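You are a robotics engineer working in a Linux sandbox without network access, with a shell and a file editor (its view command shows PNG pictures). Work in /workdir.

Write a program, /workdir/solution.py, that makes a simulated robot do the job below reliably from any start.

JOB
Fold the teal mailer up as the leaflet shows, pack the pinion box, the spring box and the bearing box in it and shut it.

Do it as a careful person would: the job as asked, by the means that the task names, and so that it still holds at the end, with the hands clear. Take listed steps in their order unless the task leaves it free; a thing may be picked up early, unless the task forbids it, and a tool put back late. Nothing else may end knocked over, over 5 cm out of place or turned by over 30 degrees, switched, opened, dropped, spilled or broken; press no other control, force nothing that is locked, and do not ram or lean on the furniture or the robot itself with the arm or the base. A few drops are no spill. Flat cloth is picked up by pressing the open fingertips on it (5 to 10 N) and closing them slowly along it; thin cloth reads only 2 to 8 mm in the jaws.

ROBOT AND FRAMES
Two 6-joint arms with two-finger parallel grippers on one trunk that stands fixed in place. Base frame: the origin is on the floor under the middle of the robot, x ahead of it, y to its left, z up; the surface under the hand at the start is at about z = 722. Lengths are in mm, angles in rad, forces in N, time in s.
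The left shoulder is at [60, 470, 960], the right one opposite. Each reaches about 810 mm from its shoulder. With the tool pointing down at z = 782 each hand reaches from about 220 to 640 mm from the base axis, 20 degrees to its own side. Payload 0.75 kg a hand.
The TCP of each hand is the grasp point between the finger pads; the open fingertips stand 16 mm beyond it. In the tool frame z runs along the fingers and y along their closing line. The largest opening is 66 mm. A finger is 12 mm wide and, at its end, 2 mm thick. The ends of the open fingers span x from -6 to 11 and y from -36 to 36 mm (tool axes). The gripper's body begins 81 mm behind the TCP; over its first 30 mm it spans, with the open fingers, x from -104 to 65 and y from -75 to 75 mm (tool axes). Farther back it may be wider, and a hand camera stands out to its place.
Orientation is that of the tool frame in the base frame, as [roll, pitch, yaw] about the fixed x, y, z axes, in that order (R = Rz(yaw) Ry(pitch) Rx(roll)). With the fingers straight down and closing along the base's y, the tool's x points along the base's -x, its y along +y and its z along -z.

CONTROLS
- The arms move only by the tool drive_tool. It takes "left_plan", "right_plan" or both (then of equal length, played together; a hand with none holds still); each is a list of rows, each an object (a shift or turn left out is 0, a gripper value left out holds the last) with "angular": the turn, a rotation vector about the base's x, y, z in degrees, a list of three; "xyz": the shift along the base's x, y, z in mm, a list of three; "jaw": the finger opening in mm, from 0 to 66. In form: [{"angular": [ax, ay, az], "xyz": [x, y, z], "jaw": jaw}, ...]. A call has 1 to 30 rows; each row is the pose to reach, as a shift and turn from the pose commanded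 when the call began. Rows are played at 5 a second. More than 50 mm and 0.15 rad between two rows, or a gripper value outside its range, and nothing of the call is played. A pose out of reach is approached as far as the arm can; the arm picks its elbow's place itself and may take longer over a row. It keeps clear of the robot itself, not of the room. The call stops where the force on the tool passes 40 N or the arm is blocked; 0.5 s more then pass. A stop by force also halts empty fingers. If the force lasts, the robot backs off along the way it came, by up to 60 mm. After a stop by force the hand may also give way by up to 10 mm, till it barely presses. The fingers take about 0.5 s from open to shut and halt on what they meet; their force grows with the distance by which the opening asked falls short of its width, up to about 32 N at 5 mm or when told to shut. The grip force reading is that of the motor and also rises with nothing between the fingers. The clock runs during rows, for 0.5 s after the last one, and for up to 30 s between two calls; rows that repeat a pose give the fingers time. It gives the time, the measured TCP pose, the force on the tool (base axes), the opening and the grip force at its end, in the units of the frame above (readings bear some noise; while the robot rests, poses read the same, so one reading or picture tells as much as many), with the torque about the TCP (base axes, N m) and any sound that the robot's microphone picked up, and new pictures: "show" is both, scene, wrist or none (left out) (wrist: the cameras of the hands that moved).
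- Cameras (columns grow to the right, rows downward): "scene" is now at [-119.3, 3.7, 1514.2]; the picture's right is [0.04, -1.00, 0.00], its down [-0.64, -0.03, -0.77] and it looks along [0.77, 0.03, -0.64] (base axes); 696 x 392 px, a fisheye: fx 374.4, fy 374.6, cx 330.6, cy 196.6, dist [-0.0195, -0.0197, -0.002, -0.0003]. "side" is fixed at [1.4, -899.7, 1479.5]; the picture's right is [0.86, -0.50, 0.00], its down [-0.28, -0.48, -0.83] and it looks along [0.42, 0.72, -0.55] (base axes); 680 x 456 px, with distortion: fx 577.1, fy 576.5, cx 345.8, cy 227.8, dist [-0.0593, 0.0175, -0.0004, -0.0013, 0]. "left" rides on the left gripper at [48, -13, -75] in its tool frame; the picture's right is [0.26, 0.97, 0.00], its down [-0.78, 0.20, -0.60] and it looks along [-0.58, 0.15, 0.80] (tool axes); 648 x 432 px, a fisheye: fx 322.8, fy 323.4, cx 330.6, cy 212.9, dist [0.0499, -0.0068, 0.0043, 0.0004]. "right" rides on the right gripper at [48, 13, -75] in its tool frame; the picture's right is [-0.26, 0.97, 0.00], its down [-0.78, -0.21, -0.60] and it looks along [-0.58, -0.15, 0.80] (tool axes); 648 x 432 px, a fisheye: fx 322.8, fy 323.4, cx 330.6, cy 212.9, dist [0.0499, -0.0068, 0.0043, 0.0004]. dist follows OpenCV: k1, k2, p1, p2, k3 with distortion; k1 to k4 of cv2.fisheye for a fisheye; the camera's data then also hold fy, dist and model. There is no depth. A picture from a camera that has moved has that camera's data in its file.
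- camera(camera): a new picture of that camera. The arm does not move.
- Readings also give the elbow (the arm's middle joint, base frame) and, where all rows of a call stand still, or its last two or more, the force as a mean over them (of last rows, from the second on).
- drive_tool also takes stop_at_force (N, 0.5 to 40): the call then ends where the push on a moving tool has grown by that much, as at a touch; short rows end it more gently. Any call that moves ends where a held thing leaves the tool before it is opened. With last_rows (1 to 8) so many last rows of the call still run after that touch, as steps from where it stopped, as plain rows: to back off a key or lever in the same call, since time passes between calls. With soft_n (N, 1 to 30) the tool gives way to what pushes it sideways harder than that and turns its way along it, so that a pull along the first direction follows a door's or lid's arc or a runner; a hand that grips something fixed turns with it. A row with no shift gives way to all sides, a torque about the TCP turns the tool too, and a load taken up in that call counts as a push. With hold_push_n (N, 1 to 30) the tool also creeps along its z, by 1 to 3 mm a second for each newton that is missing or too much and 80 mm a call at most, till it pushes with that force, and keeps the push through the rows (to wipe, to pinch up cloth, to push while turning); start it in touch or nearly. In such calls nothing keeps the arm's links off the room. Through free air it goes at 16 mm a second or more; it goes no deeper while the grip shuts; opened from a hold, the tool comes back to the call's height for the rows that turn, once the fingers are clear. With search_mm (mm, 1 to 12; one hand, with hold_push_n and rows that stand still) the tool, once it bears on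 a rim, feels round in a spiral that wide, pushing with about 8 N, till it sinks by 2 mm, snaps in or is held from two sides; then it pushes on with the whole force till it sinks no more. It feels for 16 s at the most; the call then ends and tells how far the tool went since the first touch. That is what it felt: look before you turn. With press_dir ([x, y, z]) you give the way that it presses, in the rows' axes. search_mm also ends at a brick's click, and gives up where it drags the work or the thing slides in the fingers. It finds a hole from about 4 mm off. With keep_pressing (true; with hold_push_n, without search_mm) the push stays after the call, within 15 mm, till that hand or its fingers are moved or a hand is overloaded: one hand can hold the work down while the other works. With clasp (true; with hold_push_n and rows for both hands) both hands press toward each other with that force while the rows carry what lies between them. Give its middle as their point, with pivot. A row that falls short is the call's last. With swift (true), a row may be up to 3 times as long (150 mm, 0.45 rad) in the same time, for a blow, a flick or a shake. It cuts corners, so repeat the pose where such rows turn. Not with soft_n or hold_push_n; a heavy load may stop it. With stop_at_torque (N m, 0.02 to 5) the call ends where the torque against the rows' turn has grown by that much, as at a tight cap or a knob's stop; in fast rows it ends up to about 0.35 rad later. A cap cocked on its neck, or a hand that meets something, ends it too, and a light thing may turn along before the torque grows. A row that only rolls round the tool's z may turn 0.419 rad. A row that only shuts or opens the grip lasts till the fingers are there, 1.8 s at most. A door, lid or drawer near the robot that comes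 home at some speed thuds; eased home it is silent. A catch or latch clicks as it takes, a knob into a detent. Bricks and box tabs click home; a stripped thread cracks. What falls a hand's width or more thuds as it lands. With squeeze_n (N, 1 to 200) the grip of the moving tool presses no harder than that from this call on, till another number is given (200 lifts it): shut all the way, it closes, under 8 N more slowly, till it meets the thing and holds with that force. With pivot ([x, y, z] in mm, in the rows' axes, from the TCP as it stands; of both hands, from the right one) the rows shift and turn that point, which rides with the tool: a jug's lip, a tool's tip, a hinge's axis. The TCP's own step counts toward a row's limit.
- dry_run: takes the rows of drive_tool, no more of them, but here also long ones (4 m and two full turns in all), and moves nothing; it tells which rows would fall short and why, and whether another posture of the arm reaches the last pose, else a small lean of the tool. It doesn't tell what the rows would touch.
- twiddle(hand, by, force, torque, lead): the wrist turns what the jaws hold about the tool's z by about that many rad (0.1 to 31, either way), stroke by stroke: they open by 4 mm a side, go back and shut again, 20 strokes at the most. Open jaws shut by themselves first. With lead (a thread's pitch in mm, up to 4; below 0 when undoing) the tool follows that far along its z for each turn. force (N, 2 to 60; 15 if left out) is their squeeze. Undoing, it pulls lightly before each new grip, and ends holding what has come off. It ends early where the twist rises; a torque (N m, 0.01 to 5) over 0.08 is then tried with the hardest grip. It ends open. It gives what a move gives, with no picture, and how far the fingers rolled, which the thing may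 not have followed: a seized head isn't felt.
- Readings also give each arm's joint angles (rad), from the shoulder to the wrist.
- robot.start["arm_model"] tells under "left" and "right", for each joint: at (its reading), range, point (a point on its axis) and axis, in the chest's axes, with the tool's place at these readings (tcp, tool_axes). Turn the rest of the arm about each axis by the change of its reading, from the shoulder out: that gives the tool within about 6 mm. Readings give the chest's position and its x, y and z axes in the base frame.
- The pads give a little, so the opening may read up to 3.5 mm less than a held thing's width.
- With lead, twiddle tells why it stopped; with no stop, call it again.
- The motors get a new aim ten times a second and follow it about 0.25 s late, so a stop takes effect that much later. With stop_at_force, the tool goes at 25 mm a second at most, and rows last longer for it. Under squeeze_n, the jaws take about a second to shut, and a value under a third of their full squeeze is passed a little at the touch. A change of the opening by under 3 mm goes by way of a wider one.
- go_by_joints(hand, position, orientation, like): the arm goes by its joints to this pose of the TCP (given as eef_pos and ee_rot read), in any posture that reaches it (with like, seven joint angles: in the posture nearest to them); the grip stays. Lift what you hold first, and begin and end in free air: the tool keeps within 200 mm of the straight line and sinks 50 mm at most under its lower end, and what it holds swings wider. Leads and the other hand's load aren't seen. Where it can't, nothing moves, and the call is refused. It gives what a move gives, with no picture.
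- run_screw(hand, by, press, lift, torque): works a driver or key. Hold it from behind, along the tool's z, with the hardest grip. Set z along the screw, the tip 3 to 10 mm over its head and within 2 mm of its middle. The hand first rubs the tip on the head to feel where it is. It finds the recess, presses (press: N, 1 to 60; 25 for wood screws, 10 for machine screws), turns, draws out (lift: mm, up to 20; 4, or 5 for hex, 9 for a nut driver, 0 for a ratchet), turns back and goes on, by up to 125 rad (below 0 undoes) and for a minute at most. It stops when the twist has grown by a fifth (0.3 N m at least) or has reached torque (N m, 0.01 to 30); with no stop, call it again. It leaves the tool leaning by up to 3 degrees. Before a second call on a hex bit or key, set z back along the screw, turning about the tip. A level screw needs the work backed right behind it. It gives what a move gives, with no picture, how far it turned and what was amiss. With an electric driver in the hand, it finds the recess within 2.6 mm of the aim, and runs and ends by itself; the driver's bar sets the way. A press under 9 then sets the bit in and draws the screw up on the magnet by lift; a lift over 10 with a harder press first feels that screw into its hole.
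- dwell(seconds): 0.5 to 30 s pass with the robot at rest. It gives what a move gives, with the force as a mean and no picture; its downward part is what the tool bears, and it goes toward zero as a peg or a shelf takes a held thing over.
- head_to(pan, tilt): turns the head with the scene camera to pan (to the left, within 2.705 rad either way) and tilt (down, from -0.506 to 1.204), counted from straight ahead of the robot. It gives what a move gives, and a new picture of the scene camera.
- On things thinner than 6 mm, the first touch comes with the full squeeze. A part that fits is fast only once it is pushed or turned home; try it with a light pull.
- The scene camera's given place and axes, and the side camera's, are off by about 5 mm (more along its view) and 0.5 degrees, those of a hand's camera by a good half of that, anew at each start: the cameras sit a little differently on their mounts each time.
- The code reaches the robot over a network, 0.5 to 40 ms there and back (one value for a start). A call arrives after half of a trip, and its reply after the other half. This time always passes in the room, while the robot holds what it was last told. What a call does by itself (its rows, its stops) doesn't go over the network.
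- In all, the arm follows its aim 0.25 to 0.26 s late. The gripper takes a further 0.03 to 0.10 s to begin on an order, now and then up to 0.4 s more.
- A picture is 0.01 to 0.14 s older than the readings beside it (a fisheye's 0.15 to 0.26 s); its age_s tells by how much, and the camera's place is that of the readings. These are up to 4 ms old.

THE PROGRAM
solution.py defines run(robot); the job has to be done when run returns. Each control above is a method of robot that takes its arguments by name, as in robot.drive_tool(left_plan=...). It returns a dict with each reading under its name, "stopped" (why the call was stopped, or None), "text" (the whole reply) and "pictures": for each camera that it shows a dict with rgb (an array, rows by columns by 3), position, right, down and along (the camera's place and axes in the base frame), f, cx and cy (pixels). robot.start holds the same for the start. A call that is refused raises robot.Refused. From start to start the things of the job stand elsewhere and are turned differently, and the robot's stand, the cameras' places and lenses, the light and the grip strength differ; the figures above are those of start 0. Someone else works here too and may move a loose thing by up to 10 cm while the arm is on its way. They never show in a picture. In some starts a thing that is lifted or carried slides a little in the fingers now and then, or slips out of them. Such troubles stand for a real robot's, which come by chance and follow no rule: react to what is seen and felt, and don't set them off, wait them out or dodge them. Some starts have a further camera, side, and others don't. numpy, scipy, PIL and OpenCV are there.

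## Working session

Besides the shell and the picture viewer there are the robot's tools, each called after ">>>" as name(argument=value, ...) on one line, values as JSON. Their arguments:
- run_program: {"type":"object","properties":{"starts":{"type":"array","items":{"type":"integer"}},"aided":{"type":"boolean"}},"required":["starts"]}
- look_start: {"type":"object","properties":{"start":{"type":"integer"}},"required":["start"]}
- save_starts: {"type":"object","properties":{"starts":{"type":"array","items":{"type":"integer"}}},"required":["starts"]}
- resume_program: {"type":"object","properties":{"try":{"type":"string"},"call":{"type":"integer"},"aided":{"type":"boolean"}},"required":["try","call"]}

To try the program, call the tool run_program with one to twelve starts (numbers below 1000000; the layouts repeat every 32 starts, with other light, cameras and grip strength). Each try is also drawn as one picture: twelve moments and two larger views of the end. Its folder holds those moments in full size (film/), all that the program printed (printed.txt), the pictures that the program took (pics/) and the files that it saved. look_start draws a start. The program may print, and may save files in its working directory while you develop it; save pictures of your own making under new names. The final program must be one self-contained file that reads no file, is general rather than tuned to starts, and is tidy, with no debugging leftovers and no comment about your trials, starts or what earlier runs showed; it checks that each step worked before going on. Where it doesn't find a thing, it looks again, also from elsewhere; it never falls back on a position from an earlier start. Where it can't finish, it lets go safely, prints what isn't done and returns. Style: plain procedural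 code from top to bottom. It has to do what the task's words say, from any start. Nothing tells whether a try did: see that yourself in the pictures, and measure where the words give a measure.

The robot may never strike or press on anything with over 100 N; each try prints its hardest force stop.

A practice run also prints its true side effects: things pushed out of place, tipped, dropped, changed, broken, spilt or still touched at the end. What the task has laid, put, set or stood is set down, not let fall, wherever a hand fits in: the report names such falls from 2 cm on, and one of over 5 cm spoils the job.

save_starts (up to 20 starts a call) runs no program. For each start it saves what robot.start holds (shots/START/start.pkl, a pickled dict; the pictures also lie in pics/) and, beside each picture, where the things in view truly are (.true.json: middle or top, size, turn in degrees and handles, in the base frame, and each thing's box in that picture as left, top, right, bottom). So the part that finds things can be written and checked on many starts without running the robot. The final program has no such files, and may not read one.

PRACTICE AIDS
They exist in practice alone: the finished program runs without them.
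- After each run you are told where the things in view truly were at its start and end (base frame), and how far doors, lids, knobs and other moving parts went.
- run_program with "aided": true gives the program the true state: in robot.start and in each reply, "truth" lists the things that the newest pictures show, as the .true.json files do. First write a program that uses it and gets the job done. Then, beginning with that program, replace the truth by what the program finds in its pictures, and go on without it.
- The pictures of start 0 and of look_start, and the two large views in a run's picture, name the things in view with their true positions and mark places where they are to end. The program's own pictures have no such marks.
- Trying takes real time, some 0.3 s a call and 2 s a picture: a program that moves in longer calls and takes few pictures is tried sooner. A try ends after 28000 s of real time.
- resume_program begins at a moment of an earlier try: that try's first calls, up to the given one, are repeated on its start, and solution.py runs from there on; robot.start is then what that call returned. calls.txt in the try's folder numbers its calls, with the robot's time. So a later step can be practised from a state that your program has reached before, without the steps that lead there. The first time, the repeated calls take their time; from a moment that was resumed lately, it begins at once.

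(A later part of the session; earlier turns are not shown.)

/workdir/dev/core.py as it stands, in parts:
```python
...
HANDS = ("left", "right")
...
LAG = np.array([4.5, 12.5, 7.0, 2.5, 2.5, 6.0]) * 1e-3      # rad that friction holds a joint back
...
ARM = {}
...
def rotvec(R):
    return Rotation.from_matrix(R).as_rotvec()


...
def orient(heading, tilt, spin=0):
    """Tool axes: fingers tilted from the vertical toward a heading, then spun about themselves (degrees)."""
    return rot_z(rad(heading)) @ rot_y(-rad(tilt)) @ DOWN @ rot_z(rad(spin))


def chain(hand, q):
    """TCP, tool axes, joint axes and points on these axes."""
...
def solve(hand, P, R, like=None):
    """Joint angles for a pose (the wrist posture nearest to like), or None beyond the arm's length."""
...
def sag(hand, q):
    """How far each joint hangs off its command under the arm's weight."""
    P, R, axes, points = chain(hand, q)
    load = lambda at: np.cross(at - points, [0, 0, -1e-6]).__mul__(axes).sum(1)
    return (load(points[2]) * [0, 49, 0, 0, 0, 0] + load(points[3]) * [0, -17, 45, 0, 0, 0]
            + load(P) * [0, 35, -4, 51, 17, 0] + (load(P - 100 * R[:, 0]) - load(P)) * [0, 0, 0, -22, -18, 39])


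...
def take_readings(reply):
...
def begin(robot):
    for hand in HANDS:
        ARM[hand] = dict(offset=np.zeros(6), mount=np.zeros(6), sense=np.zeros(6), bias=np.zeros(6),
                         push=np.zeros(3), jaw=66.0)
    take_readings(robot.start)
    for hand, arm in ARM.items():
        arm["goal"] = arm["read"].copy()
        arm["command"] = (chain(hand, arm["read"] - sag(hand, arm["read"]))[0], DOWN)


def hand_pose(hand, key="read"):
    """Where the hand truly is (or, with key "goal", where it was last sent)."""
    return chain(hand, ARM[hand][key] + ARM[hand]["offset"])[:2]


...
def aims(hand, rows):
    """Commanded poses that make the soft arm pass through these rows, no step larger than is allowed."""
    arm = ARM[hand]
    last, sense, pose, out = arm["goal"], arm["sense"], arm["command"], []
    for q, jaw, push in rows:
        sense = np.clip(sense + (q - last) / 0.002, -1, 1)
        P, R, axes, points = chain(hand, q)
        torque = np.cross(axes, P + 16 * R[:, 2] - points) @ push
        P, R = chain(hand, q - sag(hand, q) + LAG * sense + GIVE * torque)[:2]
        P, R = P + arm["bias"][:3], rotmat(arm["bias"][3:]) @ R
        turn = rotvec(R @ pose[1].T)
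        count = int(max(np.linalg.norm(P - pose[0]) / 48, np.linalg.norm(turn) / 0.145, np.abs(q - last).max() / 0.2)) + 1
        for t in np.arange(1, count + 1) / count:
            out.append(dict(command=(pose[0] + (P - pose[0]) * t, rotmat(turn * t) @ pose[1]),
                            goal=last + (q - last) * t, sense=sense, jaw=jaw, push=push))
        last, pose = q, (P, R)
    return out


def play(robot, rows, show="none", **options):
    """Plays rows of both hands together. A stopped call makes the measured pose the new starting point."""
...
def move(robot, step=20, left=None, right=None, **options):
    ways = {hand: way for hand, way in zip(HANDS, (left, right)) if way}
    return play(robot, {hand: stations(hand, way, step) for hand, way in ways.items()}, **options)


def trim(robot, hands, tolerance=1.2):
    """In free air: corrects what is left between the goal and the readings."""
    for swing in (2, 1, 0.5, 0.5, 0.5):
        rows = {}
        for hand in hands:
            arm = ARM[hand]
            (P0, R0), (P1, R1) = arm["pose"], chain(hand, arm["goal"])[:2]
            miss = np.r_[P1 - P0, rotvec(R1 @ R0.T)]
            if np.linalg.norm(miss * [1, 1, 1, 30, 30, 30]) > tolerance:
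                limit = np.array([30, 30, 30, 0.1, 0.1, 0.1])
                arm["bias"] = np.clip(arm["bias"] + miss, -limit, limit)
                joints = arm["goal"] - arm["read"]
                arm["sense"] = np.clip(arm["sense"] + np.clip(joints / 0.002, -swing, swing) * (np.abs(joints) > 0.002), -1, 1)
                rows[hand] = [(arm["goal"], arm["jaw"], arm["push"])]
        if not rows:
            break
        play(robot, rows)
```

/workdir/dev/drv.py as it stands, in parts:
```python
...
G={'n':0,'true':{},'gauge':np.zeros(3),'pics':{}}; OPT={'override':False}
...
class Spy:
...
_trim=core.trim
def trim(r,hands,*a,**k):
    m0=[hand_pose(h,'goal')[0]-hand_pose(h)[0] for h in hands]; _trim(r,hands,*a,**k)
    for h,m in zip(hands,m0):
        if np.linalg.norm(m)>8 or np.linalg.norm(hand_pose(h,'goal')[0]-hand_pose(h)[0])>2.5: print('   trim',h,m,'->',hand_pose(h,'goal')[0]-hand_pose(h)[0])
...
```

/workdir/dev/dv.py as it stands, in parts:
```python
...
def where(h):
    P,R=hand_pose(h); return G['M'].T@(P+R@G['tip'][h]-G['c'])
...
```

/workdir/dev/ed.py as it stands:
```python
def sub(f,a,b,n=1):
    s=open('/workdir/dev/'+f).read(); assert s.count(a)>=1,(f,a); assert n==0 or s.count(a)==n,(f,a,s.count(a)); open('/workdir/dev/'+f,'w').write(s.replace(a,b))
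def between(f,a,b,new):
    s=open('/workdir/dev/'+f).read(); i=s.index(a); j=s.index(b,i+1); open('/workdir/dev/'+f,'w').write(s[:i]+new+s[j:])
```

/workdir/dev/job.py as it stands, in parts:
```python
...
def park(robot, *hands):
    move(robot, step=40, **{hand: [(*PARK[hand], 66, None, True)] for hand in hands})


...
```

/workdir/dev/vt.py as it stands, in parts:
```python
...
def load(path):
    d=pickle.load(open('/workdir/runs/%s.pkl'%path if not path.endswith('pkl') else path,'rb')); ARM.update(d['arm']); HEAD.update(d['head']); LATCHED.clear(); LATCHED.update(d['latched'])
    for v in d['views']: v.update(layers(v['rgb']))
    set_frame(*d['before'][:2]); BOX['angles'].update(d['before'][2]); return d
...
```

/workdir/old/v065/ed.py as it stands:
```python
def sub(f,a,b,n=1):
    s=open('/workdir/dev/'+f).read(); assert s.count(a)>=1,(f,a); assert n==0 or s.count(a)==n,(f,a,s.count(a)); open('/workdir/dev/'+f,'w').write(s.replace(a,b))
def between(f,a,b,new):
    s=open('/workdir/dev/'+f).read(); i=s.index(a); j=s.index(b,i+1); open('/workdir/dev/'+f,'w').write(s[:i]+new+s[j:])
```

>>> resume_program(try="065_start20", call=154, aided=true)

```text
start 20: the program ran to its end; ended at 209 s after 17 calls; force stops 0; side effects: mailer is still touched; mailer lid is still touched; mailer flap is still touched; picture: runs/066_start20/film.png
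truly, at the start (base frame, mm): teal mailer middle [353.0, 222.0, 723.0], turned -118.0 degrees; pinion box middle [430.0, -85.0, 734.0], turned -77.0 degrees; teal mailer inside top [356.0, 220.0, 725.0], turned -118.0 degrees; spring box middle [507.0, -66.0, 734.0], turned -77.0 degrees; bearing box middle [583.0, -48.0, 734.0], turned -77.0 degrees; teal mailer right inner wall middle [268.0, 62.0, 723.0], turned to -0.0 degrees (shut 90.0, open 0.0); teal mailer right back ear middle [376.0, 94.0, 723.0], turned to 0.0 degrees (shut 90.0, open 0.0); order tray middle [507.0, -66.0, 728.0], turned -77.0 degrees; teal mailer right wall top middle [283.0, 91.0, 723.0], turned to -0.0 degrees (shut 90.0, open 0.0); teal mailer right lid wing middle [452.0, 63.0, 723.0], turned to 0.0 degrees (shut 90.0, open 0.0); teal mailer right outer wall middle [299.0, 121.0, 723.0], turned to -0.0 degrees (shut 90.0, open 0.0); green club t-shirt middle [417.0, -294.0, 748.0], its own corners (two of the hem, then the upper outer ends) [[523.0, -345.0, 724.0], [429.0, -250.0, 724.0], [426.0, -281.0, 728.0], [461.0, -383.0, 723.0]], the middle of its top edge [351.0, -278.0, 726.0], 22% lying open; teal mailer front wall middle [281.0, 260.0, 723.0], turned to 0.0 degrees (shut 90.0, open 0.0); teal mailer left outer wall middle [406.0, 323.0, 723.0], turned to -0.0 degrees (shut 90.0, open 0.0); teal mailer left front ear middle [330.0, 350.0, 723.0], turned to -0.0 degrees (shut 90.0, open 0.0); teal mailer back wall middle [425.0, 183.0, 723.0], turned to -0.0 degrees (shut 90.0, open 0.0)
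truly, at the end (base frame, mm): teal mailer middle [345.0, 159.0, 725.0], turned -74.0 degrees; pinion box middle [431.0, -90.0, 734.0], turned -75.0 degrees; teal mailer inside top [349.0, 161.0, 726.0], turned -74.0 degrees; spring box middle [508.0, -69.0, 734.0], turned -75.0 degrees; bearing box middle [584.0, -49.0, 734.0], turned -75.0 degrees; teal mailer right front ear middle [296.0, 39.0, 724.0], turned to 1.4 degrees (shut 90.0, open 0.0); teal mailer right outer wall middle [377.0, 50.0, 724.0], turned to 1.5 degrees (shut 90.0, open 0.0); teal mailer tuck flap middle [300.0, 144.0, 877.0], turned to 1.5 degrees (shut 90.0, open 0.0); teal mailer left lid wing middle [325.0, 250.0, 823.0], turned to 0.2 degrees (shut 90.0, open 0.0); teal mailer lid middle [351.0, 160.0, 821.0], turned to 32.5 degrees (shut 90.0, open 0.0); teal mailer right wall top middle [386.0, 17.0, 724.0], turned to -0.1 degrees (shut 90.0, open 0.0); teal mailer right back ear middle [418.0, 73.0, 752.0], turned to -1.0 degrees (shut 90.0, open 0.0); teal mailer right lid wing middle [377.0, 69.0, 820.0], turned to 0.2 degrees (shut 90.0, open 0.0); teal mailer front wall middle [266.0, 137.0, 725.0], turned to 0.3 degrees (shut 90.0, open 0.0); teal mailer right inner wall middle [395.0, -14.0, 724.0], turned to 0.0 degrees (shut 90.0, open 0.0); teal mailer back wall middle [389.0, 172.0, 755.0], turned to 100.7 degrees (shut 90.0, open 0.0)
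truly, parts that move: teal mailer right inner wall turns from 90 (shut) to 0 (open) degrees: -0 at the start, -0 to 0.1 on the way, 0 at the end; teal mailer right back ear turns from 90 (shut) to 0 (open) degrees: 0 at the start, -1 to 0.4 on the way, -1 at the end; teal mailer right wall top turns from 90 (shut) to 0 (open) degrees: -0 at the start, -0.1 to 0.1 on the way, -0.1 at the end; teal mailer right lid wing turns from 90 (shut) to 0 (open) degrees: 0 at the start, 0 to 0.2 on the way, 0.2 at the end; teal mailer right outer wall turns from 90 (shut) to 0 (open) degrees: -0 at the start, -0 to 2.6 on the way, 1.5 at the end; teal mailer front wall turns from 90 (shut) to 0 (open) degrees: 0 at the start, 0 to 0.3 on the way, 0.3 at the end; teal mailer left outer wall turns from 90 (shut) to 0 (open) degrees: -0 at the start, -0.2 to 0.2 on the way, 0.2 at the end; teal mailer left front ear turns from 90 (shut) to 0 (open) degrees: -0 at the start, -0 to -0 on the way, 0 at the end
{'back': 17.9, 'left inner': 13.6, 'left back ear': 29.5}
   158 20 [223  42  63] F [11 -3 -8] j0 back=29 box(0,-0,-3)
      28.7 2.8 0.0 0.0 0.4 29.5
   160 35 [198  41 102] F [10 -5 -7] j0 back=39 lid=6 box(1,-1,-3)
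      39.3 6.0 0.0 0.0 0.4 29.5
   162 50 [168  42 134] F [11 -3 -6] j0 back=50 box(1,-1,-3) tilt2
      49.7 8.9 0.3 0.0 0.4 29.5
   164 65 [130  41 157] F [ 9 -3 -6] j0 back=63 lid=10 box(1,-1,-3) tilt2
      63.3 9.5 0.4 0.0 0.1 29.5
   166 80 [ 88  41 170] F [ 9 -3 -3] j0 back=78 box(1,-1,-3)
      78.2 8.7 1.4 0.2 -1.0 29.5
   168 100 [ 29  40 169] F [ 8 -4 -3] j0 back=97 box(1,-1,-3)
      96.7 9.0 2.1 0.2 -1.0 29.5
   170 118 [-15  38 139] F [3 0 6] j0 back=101 lid=32 box(1,-1,-3)
      100.8 32.3 1.5 0.2 -1.0 29.5
```

```bash
cd /workdir; sed -n '/== 1 /,/== 2/p' runs/065_start20/log.txt | cut -c1-150; python3 - <<'E'
import pickle,glob
for d in sorted(glob.glob('/workdir/runs/065_*')+glob.glob('/workdir/runs/064_*')):
    o=[]
    for f in sorted(glob.glob(d+'/look*.pkl')):
        L=pickle.load(open(f,'rb'))
        if L['after'][2]['back']>30: break
        o.append('%.0f/%.0f'%(L['after'][2]['left back ear'],L['old'].get('left back ear',-99)))
    print(d[-12:],' '.join(o))
E
```

```text
== 1 laying the blank out
  54 look sl (343,230,-27) s0.97 err [-0.   0.1 -0. ]  | 
   62 clamped [75 99  0] F [ 3  1 21] j59  box(0,-0,0)
   63 rolled [75 94 19] F [-1  2 16] j45 LBE=19 box(0,-2,1)
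  68 look sl (343,226,-26) s0.95 err [ 1.1  0.3 -0.2] LBE=18/19 | 
  72 look sl (343,226,-26) s0.94 err [ 1.5  1.  -0.4]  | 
   79 ear held [ 85 103  10] F [3 0 3] j46  box(-11,-1,-11)
  84 look sl (332,231,-37) s0.96 err [-0.3  0.3  0.2]  | 
  88 look sl (332,230,-37) s0.96 err [-0.1 -0.5  0.2]  | 
   93 clamped [79 99  1] F [ 1  0 21] j53  box(-0,0,-0)
   94 rolled [80 92 19] F [ 0  1 16] j45 LBE=69 box(1,-1,1)
  99 look sl (332,227,-36) s0.96 err [-0.1 -0.8  0.1] LBE=30/32 | LBE=32
  103 look sl (333,227,-36) s0.94 err [ 0.5 -0.1 -0.1]  | 
   109 ear held [ 83 101   8] F [2 0 3] j53  box(-0,-0,-1)
   110 carried [ 82 102  12] F [ 5 -5 -7] j53  box(-1,1,0)
  115 look slr (330,172,20) s0.93 err [ 1.8  1.1 -0.1]  | 
MARK m1 call 115 t=150
== 2 the back wallTraceback (most recent call last):
  File "<stdin>", line 7, in <module>
KeyError: 'old'
```

```bash
cd /workdir; for d in runs/065_start*; do echo "$d $(grep -h -E 'ear held' $d/log.txt | sed -E 's/ +[0-9]+ ear held//; s/F \[[^]]*\]//' | tr '\n' ' ')"; done; python3 - <<'E'
import pickle,glob
for d in sorted(glob.glob('/workdir/runs/065_*')):
    o=[]
    for f in sorted(glob.glob(d+'/look*.pkl')):
        L=pickle.load(open(f,'rb'))
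        if L['after'][2]['back']>30: break
        o.append('%.0f/%.0f'%(L['after'][2]['left back ear'],L['old'].get('left back ear',-99)))
    print(d[-12:],' '.join(o))
E
for n in 73 74 75 76 77 78 79; do grep -A14 "#### $n " runs/065_start20/texts.txt | grep -E "left_eef_pos|left_ft_force|left_joint|left_gripper" | tr '\n' ' '; echo; done; grep -h "trim" runs/065_start*/log.txt | cut -c1-80 | head -40
```

```text
runs/065_start13  [ 83 103   3]  j53  box(1,-2,-0)  [ 81 103   6]  j53  box(-1,1,-0) 
runs/065_start14  [ 85 100   6]  j53 LBE=18 box(2,-2,0)  [ 82 101   6]  j53  box(0,-0,0) 
runs/065_start20  [ 85 103  10]  j46  box(-11,-1,-11)  [ 83 101   8]  j53  box(-0,-0,-1)  [ 81 102   6]  j53  box(-2,-0,-0) 
runs/065_start21  [ 82 101   6]  j53  box(1,-1,-0)  [ 83 100   8]  j53  box(2,1,-1) 
runs/065_start24  [ 84 102   7]  j53  box(1,1,0)  [ 80 104   4]  j53  box(-2,1,1) 
runs/065_start29  [ 82 103   8]  j53  box(-1,-1,0)  [ 82 103   6]  j53  box(-1,-0,0) 
runs/065_start3  [ 80 105   3]  j53  box(0,-1,0)  [ 83 103   5]  j53 LBE=16 box(1,-1,-1) 
runs/065_start31  [ 82 102   3]  j53  box(1,-1,-1)  [ 82 103   5]  j53  box(0,-1,-0) 
/065_start13 0/0 20/22 22/22 21/21 20/21 20/21 19/21 21/21 21/20
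/065_start14 -1/0 21/22 22/22 19/18 19/18 19/18 16/18 18/18 17/16
/065_start20 -2/0 18/19 19/19 17/18 16/18 30/32 32/32 31/30 30/30 31/30 29/30 31/30 29/30
/065_start21 0/0 21/21 21/21 21/19 20/19 20/19 17/19 19/19 18/18
/065_start24 -1/0 18/19 21/19 17/15 17/15 16/15 13/15 16/15 16/15
/065_start29 -1/0 20/21 20/21 20/19 19/19 19/19 17/19 20/19 17/17
s/065_start3 0/0 21/21 21/21 20/19 20/19 20/19 18/19 20/19 19/17
/065_start31 1/0 19/20 19/20 19/19 19/19 18/19 17/19 19/19 18/17
left_eef_pos: [464.5, 266.2, 746.5] left_ft_force: [-7.1, 3.2, 4.1] left_gripper_width: 66.1 left_joint angles: [0.45, 0.688, 0.0, 1.649, 0.052, 0.803, -1.557] 
left_eef_pos: [472.3, 263.9, 749.1] left_ft_force: [-10.0, 4.8, 2.7] left_gripper_width: 66.1 left_joint angles: [0.45, 0.689, 0.0, 1.634, 0.045, 0.792, -1.557] 
left_eef_pos: [471.6, 263.9, 747.9] left_ft_force: [3.7, -2.4, 1.6] left_gripper_width: 66.1 left_joint angles: [0.45, 0.691, 0.0, 1.637, 0.047, 0.791, -1.557] 
left_eef_pos: [468.1, 264.2, 747.4] left_ft_force: [6.1, -2.5, -1.2] left_gripper_width: 66.1 left_joint angles: [0.45, 0.691, 0.0, 1.639, 0.054, 0.801, -1.557] 
left_eef_pos: [468.7, 265.8, 747.3] left_ft_force: [10.0, -4.2, -5.4] left_gripper_width: 66.1 left_joint angles: [0.45, 0.689, 0.0, 1.641, 0.042, 0.801, -1.548] 
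left_eef_pos: [470.2, 264.7, 750.0] left_ft_force: [9.7, -4.4, -5.5] left_gripper_width: 66.1 left_joint angles: [0.45, 0.684, 0.0, 1.641, 0.045, 0.796, -1.552] 
left_eef_pos: [472.1, 262.7, 749.4] left_ft_force: [2.5, -1.2, 2.7] left_gripper_width: 45.9 left_joint angles: [0.45, 0.684, 0.0, 1.642, 0.052, 0.78, -1.56] 
   trim left [-2.1 -1.5  0.5] -> [ 1.3 -2.5  2. ]
   trim left [ 1.4 -1.1  2.1] -> [ 3.3 -0.   1. ]
   trim right [ 0.2  0.5 -2.8] -> [2.8 0.9 3.1]
   trim left [ 1.5  1.  -3.5] -> [-1.4  2.4 -0.8]
   trim right [-5.9  0.4 -7.3] -> [-0.2 -1.5 -0.7]
   trim left [ 2.4 -0.4  2.6] -> [ 1.7 -1.3  2.1]
   trim left [-6.6  0.9 -5. ] -> [ 0.   0.4 -1.1]
   trim right [-0.7 -0.9  0.2] -> [-0.4 -0.9 -2.8]
   trim right [-2.  -0.1 -1.2] -> [-1.2 -0.7 -3.1]
   trim right [ 1.   0.1 -2.1] -> [-2.3 -1.1 -4.8]
   trim left [-4.8  3.  -6.2] -> [-1.   0.2  1.7]
   trim left [-1.3 -1.6  1.7] -> [-2.2  0.8 -2.2]
   trim right [-6.  -4.  -6.5] -> [ 0.6 -0.6  0.5]
   trim right [-1.1 -1.6 -2.6] -> [-0.9 -2.3 -2.8]
   trim right [-0.3  2.7 -1.9] -> [-1.3 -1.4 -3.6]
   trim left [ 6.  -3.4  4.9] -> [ 1.7 -0.7  1.3]
   trim right [0.7 3.5 5.8] -> [-0.4  2.6  2.4]
   trim right [ 0.2 -3.8 -5.2] -> [-2.1 -1.7 -1.9]
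   trim left [ 2.  -0.8  1.7] -> [ 1.9 -0.1  3.1]
   trim left [ 6.2 -2.   5.7] -> [-1.1  0.1 -1.8]
   trim right [-0.2  1.  -1.6] -> [1.8 3.2 4.9]
```

```bash
cd /workdir; cat > dev/fr.py <<'E'
import sys,re,glob; sys.path.insert(0,'/workdir/dev')
from core import *
np.set_printoptions(suppress=True,precision=2,linewidth=200)
def parse(f):
    out=[]
    for blk in open(f).read().split('#### ')[1:]:
        L=blk.split('\n'); d={'n':int(L[0].split()[0]),'k':L[0].split()[1]}
        for l in L[1:]:
            m=re.match(r'([a-z_ ]+): (\[.*\]|[-0-9.]+)$',l)
            if m: d[m.group(1)]=np.array(eval(m.group(2)))
        out.append(d)
    return out
if __name__=='__main__':
  for d in sorted(glob.glob('/workdir/runs/065_*')):
    D=[c for c in parse(d+'/texts.txt') if c['k']=='dwell' and c['n']<150]
    for h in HANDS:
        T=[]
        for c in D:
            q=np.delete(c[h+'_joint angles'],2); P,R,ax,pt=chain(h,q); F=c.get(h+'_mean force',c[h+'_ft_force']); M=c[h+'_ft_torque']
            if np.linalg.norm(F)<16: T.append(np.cross(ax,P-pt)@F/1000+ax@M)
        T=np.array(T); print(d[-8:],h[0],len(T),'hi',np.percentile(T,92,axis=0),'lo',np.percentile(T,8,axis=0))
E
python3 dev/fr.py
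```

```text
_start13 l 28 hi [0.35 1.33 2.9  0.19 1.79 0.07] lo [-0.24 -1.08 -2.31 -0.15 -1.42 -0.1 ]
_start13 r 26 hi [0.27 1.67 0.95 0.15 0.4  0.09] lo [-0.2   0.17 -2.11 -0.09 -1.44 -0.1 ]
_start14 l 30 hi [0.19 1.3  3.11 0.16 1.93 0.14] lo [-0.23 -1.15 -2.6  -0.12 -1.67 -0.13]
_start14 r 27 hi [ 0.29  1.   -0.26  0.19 -0.32  0.13] lo [-0.25 -0.01 -2.76 -0.1  -1.99 -0.11]
_start20 l 29 hi [0.62 1.42 3.34 0.16 1.94 0.15] lo [-0.24  0.03 -2.46 -0.24 -1.52 -0.13]
_start20 r 26 hi [ 0.17  0.29 -0.07  0.12 -0.14  0.12] lo [-0.05 -0.07 -2.79 -0.03 -1.84  0.01]
_start21 l 28 hi [0.44 0.97 2.62 0.23 1.48 0.09] lo [-0.27 -1.02 -2.65 -0.25 -1.71 -0.13]
_start21 r 26 hi [0.21 1.38 1.03 0.12 0.15 0.07] lo [-0.19 -0.09 -2.85 -0.12 -1.85 -0.14]
_start24 l 29 hi [0.46 1.37 2.33 0.2  1.34 0.17] lo [-0.26 -0.84 -2.43 -0.26 -1.58 -0.17]
_start24 r 25 hi [ 0.23  0.47 -0.1   0.14 -0.14  0.1 ] lo [-0.01 -0.1  -2.58 -0.02 -1.74 -0.1 ]
_start29 l 28 hi [0.64 1.19 3.29 0.16 2.1  0.12] lo [-0.27 -0.16 -2.53 -0.17 -1.5  -0.14]
_start29 r 25 hi [0.27 1.22 0.92 0.17 0.08 0.1 ] lo [-0.05 -0.1  -2.84 -0.05 -2.   -0.07]
5_start3 l 26 hi [0.3  0.87 3.01 0.3  1.72 0.12] lo [-0.34 -1.29 -2.64 -0.22 -1.65 -0.13]
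5_start3 r 24 hi [0.26 1.09 0.15 0.19 0.13 0.12] lo [-0.05 -0.21 -2.84  0.03 -1.83 -0.07]
_start31 l 27 hi [0.48 1.22 2.72 0.17 1.63 0.09] lo [-0.29 -1.11 -2.28 -0.15 -1.48 -0.09]
_start31 r 24 hi [0.31 1.64 1.3  0.18 0.01 0.1 ] lo [-0.06 -0.23 -2.83 -0.03 -1.93 -0.08]
```

```bash
cd /workdir; cat > solution.py <<'E'
import sys; sys.path.insert(0,'/workdir/dev')
from drv import *
def run(robot):
    begin(robot); rng=np.random.default_rng(1); D=[]
    park(robot,'left','right')
    PL=[([468,265,800],orient(153,2.5,-90)),([380,210,800],orient(200,2.5,-90)),([300,130,830],orient(0,2,90)),([380,190,830],orient(-90,10,90)),([400,260,820],orient(-90,50,90))]
    PR=[([330,-150,830],orient(90,18,180)),([420,-180,830],orient(90,18,180)),([330,-120,830],orient(82,46,90)),([480,-150,830],orient(100,18,180)),([330,-140,850],orient(90,62,-90))]
    def rec(tag):
        D.append((tag,{h:dict(cmd=solve(h,*ARM[h]['command'],like=ARM[h]['read']),read=ARM[h]['read'].copy(),goal=ARM[h]['goal'].copy(),force=ARM[h]['force']) for h in HANDS}))
    for (pl,Rl),(pr,Rr) in zip(PL,PR):
        move(robot,step=40,left=[(np.array(pl,float),Rl,66,None,True)],right=[(np.array(pr,float),Rr,66,None,True)]); rec('free')
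        q0={h:ARM[h]['goal'].copy() for h in HANDS}
        for i in range(26):
            rows={}
            amp=(0.03,0.012,0.006)[i%3] if i>3 else 0.03
            for h in HANDS:
                q=(q0[h]+rng.uniform(-1,1,6)*amp) if i%3==0 or i<4 else ARM[h]['goal']+rng.uniform(-1,1,6)*amp
                rows[h]=[(q,66,np.zeros(3))]
            play(robot,rows); rec('step')
            if i%4==0: take_readings(robot.dwell(seconds=1)); rec('dwell')
    pickle.dump(D,open('fr.pkl','wb'))
E
```

```text
(no output)
```

>>> run_program(starts=[20,13,3], aided=true)

```text
start 20: the program ran to its end; ended at 191 s after 173 calls; force stops 0; side effects: none; picture: runs/067_start20/film.png
truly, at the start (base frame, mm): teal mailer middle [353.0, 222.0, 723.0], turned -118.0 degrees; pinion box middle [430.0, -85.0, 734.0], turned -77.0 degrees; teal mailer inside top [356.0, 220.0, 725.0], turned -118.0 degrees; spring box middle [507.0, -66.0, 734.0], turned -77.0 degrees; bearing box middle [583.0, -48.0, 734.0], turned -77.0 degrees; teal mailer right inner wall middle [268.0, 62.0, 723.0], turned to -0.0 degrees (shut 90.0, open 0.0); teal mailer right back ear middle [376.0, 94.0, 723.0], turned to 0.0 degrees (shut 90.0, open 0.0); order tray middle [507.0, -66.0, 728.0], turned -77.0 degrees; teal mailer right wall top middle [283.0, 91.0, 723.0], turned to -0.0 degrees (shut 90.0, open 0.0); teal mailer right lid wing middle [452.0, 63.0, 723.0], turned to 0.0 degrees (shut 90.0, open 0.0); teal mailer right outer wall middle [299.0, 121.0, 723.0], turned to -0.0 degrees (shut 90.0, open 0.0); green club t-shirt middle [417.0, -294.0, 748.0], its own corners (two of the hem, then the upper outer ends) [[523.0, -345.0, 724.0], [429.0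, -250.0, 724.0], [426.0, -281.0, 728.0], [461.0, -383.0, 723.0]], the middle of its top edge [351.0, -278.0, 726.0], 22% lying open; teal mailer front wall middle [281.0, 260.0, 723.0], turned to 0.0 degrees (shut 90.0, open 0.0); teal mailer left outer wall middle [406.0, 323.0, 723.0], turned to -0.0 degrees (shut 90.0, open 0.0); teal mailer left front ear middle [330.0, 350.0, 723.0], turned to -0.0 degrees (shut 90.0, open 0.0); teal mailer back wall middle [425.0, 183.0, 723.0], turned to -0.0 degrees (shut 90.0, open 0.0)
truly, at the end (base frame, mm): teal mailer middle [353.0, 222.0, 723.0], turned -118.0 degrees; pinion box middle [430.0, -85.0, 734.0], turned -77.0 degrees; teal mailer inside top [356.0, 220.0, 725.0], turned -118.0 degrees; spring box middle [507.0, -66.0, 734.0], turned -77.0 degrees; bearing box middle [583.0, -48.0, 734.0], turned -77.0 degrees; teal mailer left outer wall middle [406.0, 323.0, 723.0], turned to -0.0 degrees (shut 90.0, open 0.0); teal mailer back wall middle [425.0, 183.0, 723.0], turned to -0.0 degrees (shut 90.0, open 0.0); teal mailer left back ear middle [472.0, 275.0, 723.0], turned to 0.0 degrees (shut 90.0, open 0.0); teal mailer left wall top middle [422.0, 353.0, 723.0], turned to -0.0 degrees (shut 90.0, open 0.0); teal mailer front wall middle [281.0, 260.0, 723.0], turned to 0.0 degrees (shut 90.0, open 0.0); teal mailer left front ear middle [330.0, 350.0, 723.0], turned to -0.0 degrees (shut 90.0, open 0.0); teal mailer left inner wall middle [437.0, 382.0, 723.0], turned to -0.0 degrees (shut 90.0, open 0.0); teal mailer left lid wing middle [540.0, 229.0, 723.0], turned to 0.0 degrees (shut 90.0, open 0.0); teal mailer lid middle [496.0, 146.0, 723.0], turned to -0.0 degrees (shut 90.0, open 0.0); teal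 mailer right outer wall middle [299.0, 121.0, 723.0], turned to -0.0 degrees (shut 90.0, open 0.0); teal mailer right back ear middle [376.0, 94.0, 723.0], turned to 0.0 degrees (shut 90.0, open 0.0)
truly, parts that move: teal mailer right inner wall turns from 90 (shut) to 0 (open) degrees: -0 at the start, -0 to -0 on the way, -0 at the end; teal mailer right back ear turns from 90 (shut) to 0 (open) degrees: 0 at the start, 0 to 0 on the way, 0 at the end; teal mailer right wall top turns from 90 (shut) to 0 (open) degrees: -0 at the start, -0 to -0 on the way, -0 at the end; teal mailer right lid wing turns from 90 (shut) to 0 (open) degrees: 0 at the start, 0 to 0 on the way, 0 at the end; teal mailer right outer wall turns from 90 (shut) to 0 (open) degrees: -0 at the start, -0 to -0 on the way, -0 at the end; teal mailer front wall turns from 90 (shut) to 0 (open) degrees: 0 at the start, 0 to 0 on the way, 0 at the end; teal mailer left outer wall turns from 90 (shut) to 0 (open) degrees: -0 at the start, -0 to -0 on the way, -0 at the end; teal mailer left front ear turns from 90 (shut) to 0 (open) degrees: -0 at the start, -0 to -0 on the way, -0 at the end

start 13: the program ran to its end; ended at 195 s after 173 calls; force stops 0; side effects: none; picture: runs/067_start13/film.png
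truly, at the start (base frame, mm): teal mailer middle [394.0, 65.0, 723.0], turned -19.0 degrees; pinion box middle [266.0, -108.0, 734.0], turned -94.0 degrees; teal mailer inside top [395.0, 69.0, 725.0], turned -19.0 degrees; spring box middle [346.0, -114.0, 734.0], turned -94.0 degrees; bearing box middle [424.0, -120.0, 734.0], turned -94.0 degrees; order tray middle [346.0, -114.0, 728.0], turned -94.0 degrees; teal mailer left outer wall middle [287.0, 103.0, 723.0], turned to -0.0 degrees (shut 90.0, open 0.0); teal mailer left back ear middle [324.0, 175.0, 723.0], turned to 0.0 degrees (shut 90.0, open 0.0); green club t-shirt middle [367.0, -294.0, 748.0], its own corners (two of the hem, then the upper outer ends) [[473.0, -345.0, 724.0], [379.0, -250.0, 724.0], [376.0, -281.0, 728.0], [411.0, -383.0, 723.0]], the middle of its top edge [301.0, -278.0, 726.0], 22% lying open; teal mailer left wall top middle [255.0, 114.0, 723.0], turned to -0.0 degrees (shut 90.0, open 0.0); teal mailer back wall middle [421.0, 142.0, 723.0], turned to -0.0 degrees (shut 90.0, open 0.0); teal mailer front wall middle [367.0, -12.0, 723.0], turned to 0.0 degrees (shut 90.0, open 0.0); teal mailer left front ear middle [271.0, 23.0, 723.0], turned to -0.0 degrees (shut 90.0, open 0.0); teal mailer left inner wall middle [224.0, 125.0, 723.0], turned to -0.0 degrees (shut 90.0, open 0.0); teal mailer right front ear middle [464.0, -45.0, 723.0], turned to -0.0 degrees (shut 90.0, open 0.0); teal mailer left lid wing middle [359.0, 249.0, 723.0], turned to 0.0 degrees (shut 90.0, open 0.0)
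truly, at the end (base frame, mm): teal mailer middle [394.0, 65.0, 723.0], turned -19.0 degrees; pinion box middle [266.0, -108.0, 734.0], turned -94.0 degrees; teal mailer inside top [395.0, 69.0, 725.0], turned -19.0 degrees; spring box middle [346.0, -114.0, 734.0], turned -94.0 degrees; bearing box middle [424.0, -120.0, 734.0], turned -94.0 degrees; teal mailer left lid wing middle [359.0, 249.0, 723.0], turned to 0.0 degrees (shut 90.0, open 0.0); teal mailer lid middle [448.0, 218.0, 723.0], turned to -0.0 degrees (shut 90.0, open 0.0); teal mailer tuck flap middle [474.0, 290.0, 723.0], turned to -0.0 degrees (shut 90.0, open 0.0); order tray middle [346.0, -114.0, 728.0], turned -94.0 degrees; teal mailer left back ear middle [324.0, 175.0, 723.0], turned to 0.0 degrees (shut 90.0, open 0.0); teal mailer back wall middle [421.0, 142.0, 723.0], turned to -0.0 degrees (shut 90.0, open 0.0); teal mailer right lid wing middle [537.0, 187.0, 723.0], turned to 0.0 degrees (shut 90.0, open 0.0); teal mailer front wall middle [367.0, -12.0, 723.0], turned to 0.0 degrees (shut 90.0, open 0.0); green club t-shirt middle [367.0, -294.0, 748.0], its own corners (two of the hem, then the upper outer ends) [[473.0, -345.0, 724.0], [379.0, -250.0, 724.0], [376.0, -281.0, 728.0], [411.0, -383.0, 723.0]], the middle of its top edge [301.0, -278.0, 726.0], 22% lying open; teal mailer left front ear middle [271.0, 23.0, 723.0], turned to -0.0 degrees (shut 90.0, open 0.0); teal mailer right front ear middle [464.0, -45.0, 723.0], turned to -0.0 degrees (shut 90.0, open 0.0)
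truly, parts that move: teal mailer left outer wall turns from 90 (shut) to 0 (open) degrees: -0 at the start, -0 to -0 on the way, -0 at the end; teal mailer left back ear turns from 90 (shut) to 0 (open) degrees: 0 at the start, 0 to 0 on the way, 0 at the end; teal mailer left wall top turns from 90 (shut) to 0 (open) degrees: -0 at the start, -0 to -0 on the way, -0 at the end; teal mailer back wall turns from 90 (shut) to 0 (open) degrees: -0 at the start, -0 to -0 on the way, -0 at the end; teal mailer front wall turns from 90 (shut) to 0 (open) degrees: 0 at the start, 0 to 0 on the way, 0 at the end; teal mailer left front ear turns from 90 (shut) to 0 (open) degrees: -0 at the start, -0 to -0 on the way, -0 at the end; teal mailer left inner wall turns from 90 (shut) to 0 (open) degrees: -0 at the start, -0 to -0 on the way, -0 at the end; teal mailer right front ear turns from 90 (shut) to 0 (open) degrees: -0 at the start, -0 to -0 on the way, -0 at the end

start 3: the program ran to its end; ended at 193 s after 173 calls; force stops 0; side effects: none; picture: runs/067_start3/film.png
truly, at the start (base frame, mm): teal mailer middle [364.0, 96.0, 723.0], turned -56.0 degrees; pinion box middle [360.0, -170.0, 734.0], turned -90.0 degrees; teal mailer inside top [368.0, 98.0, 725.0], turned -56.0 degrees; spring box middle [440.0, -170.0, 734.0], turned -90.0 degrees; bearing box middle [518.0, -169.0, 734.0], turned -90.0 degrees; teal mailer front wall middle [297.0, 51.0, 723.0], turned to 0.0 degrees (shut 90.0, open 0.0); teal mailer left outer wall middle [301.0, 191.0, 723.0], turned to -0.0 degrees (shut 90.0, open 0.0); teal mailer left front ear middle [240.0, 136.0, 723.0], turned to -0.0 degrees (shut 90.0, open 0.0); teal mailer back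 wall middle [432.0, 142.0, 723.0], turned to -0.0 degrees (shut 90.0, open 0.0); teal mailer left wall top middle [282.0, 219.0, 723.0], turned to -0.0 degrees (shut 90.0, open 0.0); teal mailer left back ear middle [374.0, 226.0, 723.0], turned to 0.0 degrees (shut 90.0, open 0.0); teal mailer right outer wall middle [428.0, 2.0, 723.0], turned to -0.0 degrees (shut 90.0, open 0.0); order tray middle [440.0, -170.0, 728.0], turned -90.0 degrees; teal mailer right front ear middle [355.0, -34.0, 723.0], turned to -0.0 degrees (shut 90.0, open 0.0); teal mailer left inner wall middle [263.0, 246.0, 723.0], turned to -0.0 degrees (shut 90.0, open 0.0); teal mailer right back ear middle [488.0, 56.0, 723.0], turned to 0.0 degrees (shut 90.0, open 0.0)
truly, at the end (base frame, mm): teal mailer middle [364.0, 96.0, 723.0], turned -56.0 degrees; pinion box middle [360.0, -170.0, 734.0], turned -90.0 degrees; teal mailer inside top [368.0, 98.0, 725.0], turned -56.0 degrees; spring box middle [440.0, -170.0, 734.0], turned -90.0 degrees; bearing box middle [518.0, -169.0, 734.0], turned -90.0 degrees; teal mailer left back ear middle [374.0, 226.0, 723.0], turned to 0.0 degrees (shut 90.0, open 0.0); teal mailer left lid wing middle [447.0, 265.0, 723.0], turned to 0.0 degrees (shut 90.0, open 0.0); teal mailer left outer wall middle [301.0, 191.0, 723.0], turned to -0.0 degrees (shut 90.0, open 0.0); teal mailer left wall top middle [282.0, 219.0, 723.0], turned to -0.0 degrees (shut 90.0, open 0.0); teal mailer left inner wall middle [263.0, 246.0, 723.0], turned to -0.0 degrees (shut 90.0, open 0.0); teal mailer back wall middle [432.0, 142.0, 723.0], turned to -0.0 degrees (shut 90.0, open 0.0); teal mailer lid middle [499.0, 187.0, 723.0], turned to -0.0 degrees (shut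 90.0, open 0.0); order tray middle [440.0, -170.0, 728.0], turned -90.0 degrees; teal mailer right front ear middle [355.0, -34.0, 723.0], turned to -0.0 degrees (shut 90.0, open 0.0); teal mailer tuck flap middle [563.0, 230.0, 723.0], turned to -0.0 degrees (shut 90.0, open 0.0); teal mailer right inner wall middle [465.0, -54.0, 723.0], turned to -0.0 degrees (shut 90.0, open 0.0)
truly, parts that move: teal mailer front wall turns from 90 (shut) to 0 (open) degrees: 0 at the start, 0 to 0 on the way, 0 at the end; teal mailer left outer wall turns from 90 (shut) to 0 (open) degrees: -0 at the start, -0 to -0 on the way, -0 at the end; teal mailer left front ear turns from 90 (shut) to 0 (open) degrees: -0 at the start, -0 to -0 on the way, -0 at the end; teal mailer back wall turns from 90 (shut) to 0 (open) degrees: -0 at the start, -0 to -0 on the way, -0 at the end; teal mailer left wall top turns from 90 (shut) to 0 (open) degrees: -0 at the start, -0 to -0 on the way, -0 at the end; teal mailer left back ear turns from 90 (shut) to 0 (open) degrees: 0 at the start, 0 to 0 on the way, 0 at the end; teal mailer right outer wall turns from 90 (shut) to 0 (open) degrees: -0 at the start, -0 to -0 on the way, -0 at the end; teal mailer right front ear turns from 90 (shut) to 0 (open) degrees: -0 at the start, -0 to -0 on the way, -0 at the end
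```

```bash
cd /workdir; python3 - <<'E'
import sys,pickle; sys.path.insert(0,'dev')
from core import *
import cv2
np.set_printoptions(suppress=True,precision=1,linewidth=200)
W=np.full((6*150,6*230,3),255,np.uint8)
for si,s in enumerate((20,13,3)):
    D=pickle.load(open('runs/067_start%d/fr.pkl'%s,'rb'))
    for hi,h in enumerate(HANDS):
        cmd=np.array([d[h]['cmd'] for t,d in D]); rd=np.array([d[h]['read'] for t,d in D]); tag=np.array([t for t,d in D]); goal=np.array([d[h]['goal'] for t,d in D])
        e=(cmd-rd+np.array([sag(h,q) for q in rd]))*1e3; dq=np.r_[np.zeros((1,6)),np.diff(rd,axis=0)]*1e3; pose=np.cumsum(tag=='free')
        print(s,h,'creep in dwell',np.abs(dq[tag=='dwell']).mean(0),'miss',np.abs((goal-rd)*1e3)[tag=='step'].mean(0))
        for j in range(6):
            oy,ox=(si*2+hi)*150,j*230
            cv2.line(W,(ox,oy+75),(ox+225,oy+75),(200,200,200)); cv2.line(W,(ox+112,oy),(ox+112,oy+148),(200,200,200))
            for sg in (1,-1): cv2.line(W,(ox,int(oy+75-sg*LAG[j]*4e3)),(ox+225,int(oy+75-sg*LAG[j]*4e3)),(220,220,255))
            for k in np.where(tag=='step')[0]:
                c=[(255,0,0),(0,160,0),(0,0,255),(0,150,200),(200,0,200)][pose[k]-1]
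                cv2.circle(W,(int(ox+112+np.clip(dq[k,j],-30,30)*3.6),int(oy+75-np.clip(e[k,j],-18,18)*4)),1,c,-1)
cv2.imwrite('/tmp/m.png',W)
E
```

```text
20 left creep in dwell [0.6 0.9 1.5 1.1 1.2 1.2] miss [2.2 2.1 4.3 2.4 3.2 3.7]
20 right creep in dwell [0.4 0.9 1.2 1.6 1.1 1.8] miss [ 1.8  2.6  4.   6.7  6.4 11.9]
13 left creep in dwell [0.6 1.  1.3 1.3 1.4 1.3] miss [1.8 2.7 2.7 3.  3.8 4.4]
13 right creep in dwell [0.6 0.8 1.3 2.1 1.4 1.6] miss [2.1 1.9 3.1 4.9 5.2 7.3]
3 left creep in dwell [0.7 1.  1.4 1.4 1.4 1.2] miss [2.  3.  4.  2.6 4.5 5.4]
3 right creep in dwell [0.5 0.7 1.6 1.5 0.9 1.8] miss [2.4 2.6 4.2 4.5 3.4 6.3]
```

View /tmp/m.png

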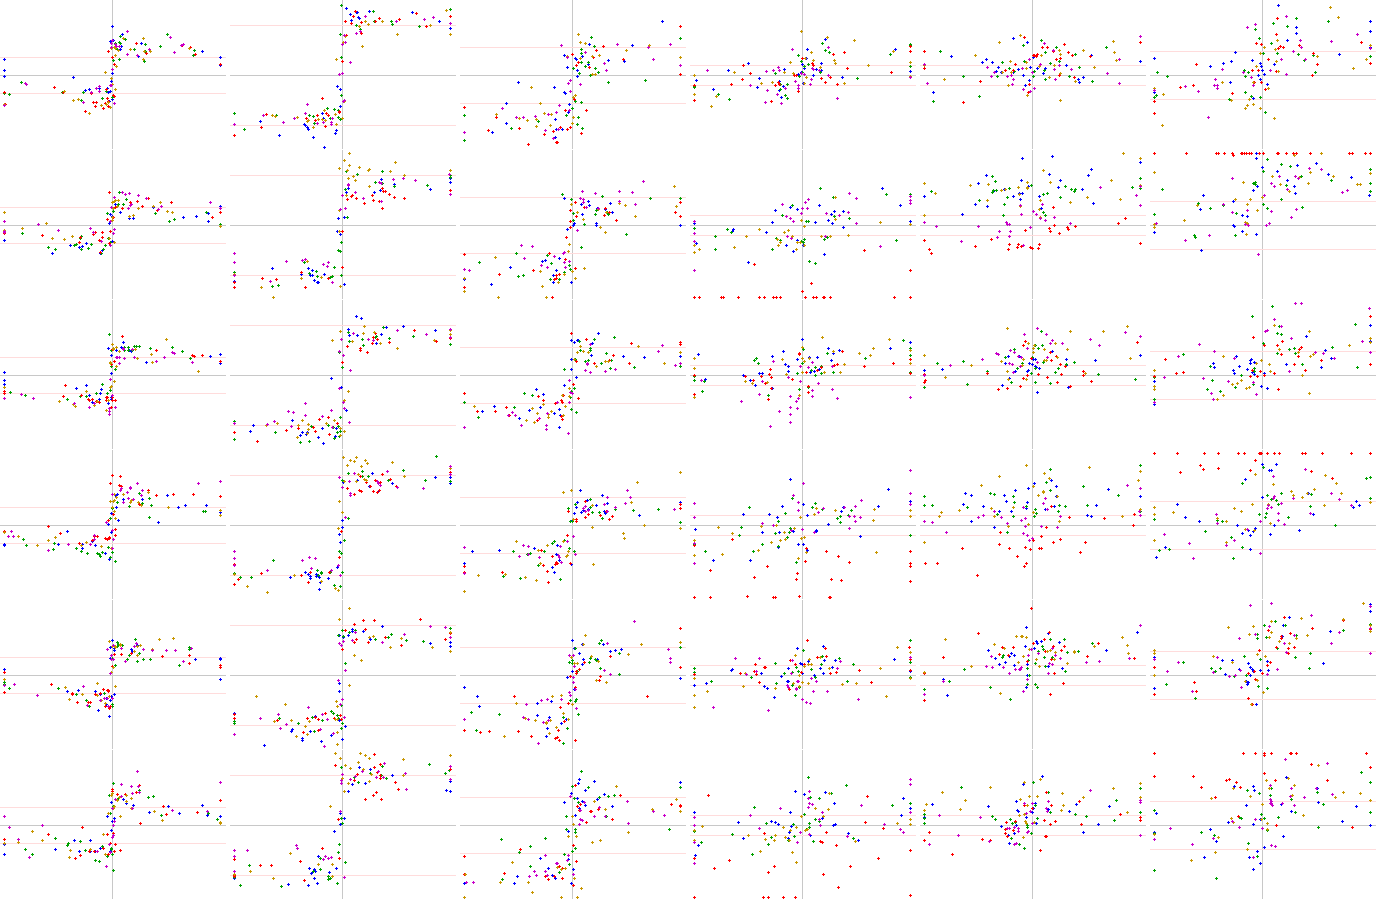

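```bash
cd /workdir; cp dev/core.py dev/core_old.py; python3 - <<'E'
import sys; sys.path.insert(0,'/workdir/dev')
from ed import *
s=open('/workdir/dev/core.py').read(); i=s.index('def trim(')
s=s[:i]+'''def trim(robot, hands, tolerance=1.2):
    """In free air: corrects what is left between the goal and the readings.
    A big joint's miss is laid partly to its friction and partly to a bias of the command."""
    for share, slack in ((0.9, 1), (0.5, 1), (0.5, 1.2), (0.5, 1.4), (0.5, 1.6), (0.5, 1.8)):
        rows = {}
        for hand in hands:
            arm = ARM[hand]
            (P0, R0), (P1, R1, axes, points) = arm["pose"], chain(hand, arm["goal"])
            miss = np.r_[P1 - P0, rotvec(R1 @ R0.T)]
            if np.linalg.norm(miss * [1, 1, 1, 30, 30, 30]) > tolerance * slack:
                joints, sense = (arm["goal"] - arm["read"])[:3], arm["sense"][:3]
                off = np.abs(joints) > 0.0013
                sliding = off & (np.abs(sense) > 0.9)
                arm["lag"][:3] = np.clip(arm["lag"][:3] + (1 - share) * joints * sense * sliding, 0.6 * LAG[:3], 1.4 * LAG[:3])
                miss -= (joints * (1 - share * sliding)) @ np.c_[np.cross(axes, P1 - points), axes][:3]
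                limit = np.array([30, 30, 30, 0.1, 0.1, 0.1])
                arm["bias"] = np.clip(arm["bias"] + miss, -limit, limit)
                arm["sense"] = np.r_[np.where(off, np.sign(joints), sense), arm["sense"][3:]]
                rows[hand] = [(arm["goal"], arm["jaw"], arm["push"])]
        if not rows:
            break
        play(robot, rows)
'''
open('/workdir/dev/core.py','w').write(s)
sub('core.py','push=np.zeros(3), jaw=66.0)','lag=LAG.copy(), push=np.zeros(3), jaw=66.0)')
sub('core.py','+ LAG * sense +','+ arm["lag"] * sense +')
E
cat > solution.py <<'E'
import sys; sys.path.insert(0,'/workdir/dev')
from drv import *
import core
def old(robot, hands, tolerance=1.2):
    for swing in (2, 1, 0.5, 0.5, 0.5):
        rows = {}
        for hand in hands:
            arm = ARM[hand]
            (P0, R0), (P1, R1) = arm["pose"], chain(hand, arm["goal"])[:2]
            miss = np.r_[P1 - P0, rotvec(R1 @ R0.T)]
            if np.linalg.norm(miss * [1, 1, 1, 30, 30, 30]) > tolerance:
                limit = np.array([30, 30, 30, 0.1, 0.1, 0.1])
                arm["bias"] = np.clip(arm["bias"] + miss, -limit, limit)
                joints = arm["goal"] - arm["read"]
                arm["sense"] = np.clip(arm["sense"] + np.clip(joints / 0.002, -swing, swing) * (np.abs(joints) > 0.002), -1, 1)
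                rows[hand] = [(arm["goal"], arm["jaw"], arm["push"])]
        if not rows:
            break
        play(robot, rows)
def run(robot):
    r=Spy(robot); begin(r); park(r,'left','right')
    PL=[([468,265,800],orient(153,2.5,-90)),([380,210,800],orient(200,2.5,-90)),([300,130,830],orient(0,2,90)),([380,190,830],orient(-90,10,90)),([400,260,820],orient(-90,50,90))]
    PR=[([330,-150,830],orient(90,18,180)),([420,-180,830],orient(90,18,180)),([330,-120,830],orient(82,46,90)),([480,-150,830],orient(100,18,180)),([330,-140,850],orient(90,62,-90))]
    def err():
        return [hand_pose(h)[0]+hand_pose(h)[1]@TIP-hand_pose(h,'goal')[0]-hand_pose(h,'goal')[1]@TIP for h in HANDS]
    out={}
    for name,f in (('old',old),('new',core.trim)):
        rng=np.random.default_rng(1); E=[]; n=G['n']
        for rep in range(3):
          for (pl,Rl),(pr,Rr) in zip(PL,PR):
            pl=pl+rng.uniform(-15,15,3); pr=pr+rng.uniform(-15,15,3)
            def go(z,step,free=False): move(r,step=step,left=[(pl+z*Z,Rl,66,None,free)],right=[(pr+z*Z,Rr,66,None,free)])
            go(50,40,True); go(0,25); a=err(); f(r,HANDS); b=err(); go(-5,4); E.append([a,b,err()])
        E=np.array(E); N=np.linalg.norm(E,axis=3)
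        print(name,'calls',G['n']-n,'rms',np.sqrt((N**2).mean(0)).round(1).tolist(),'max',N.max(0).round(1).tolist(),'mean last',E[:,2].mean(0).round(1).tolist(),[ (ARM[h]['lag'][:3]*1e3).round(1).tolist() for h in HANDS])
E
```

```text
(no output)
```

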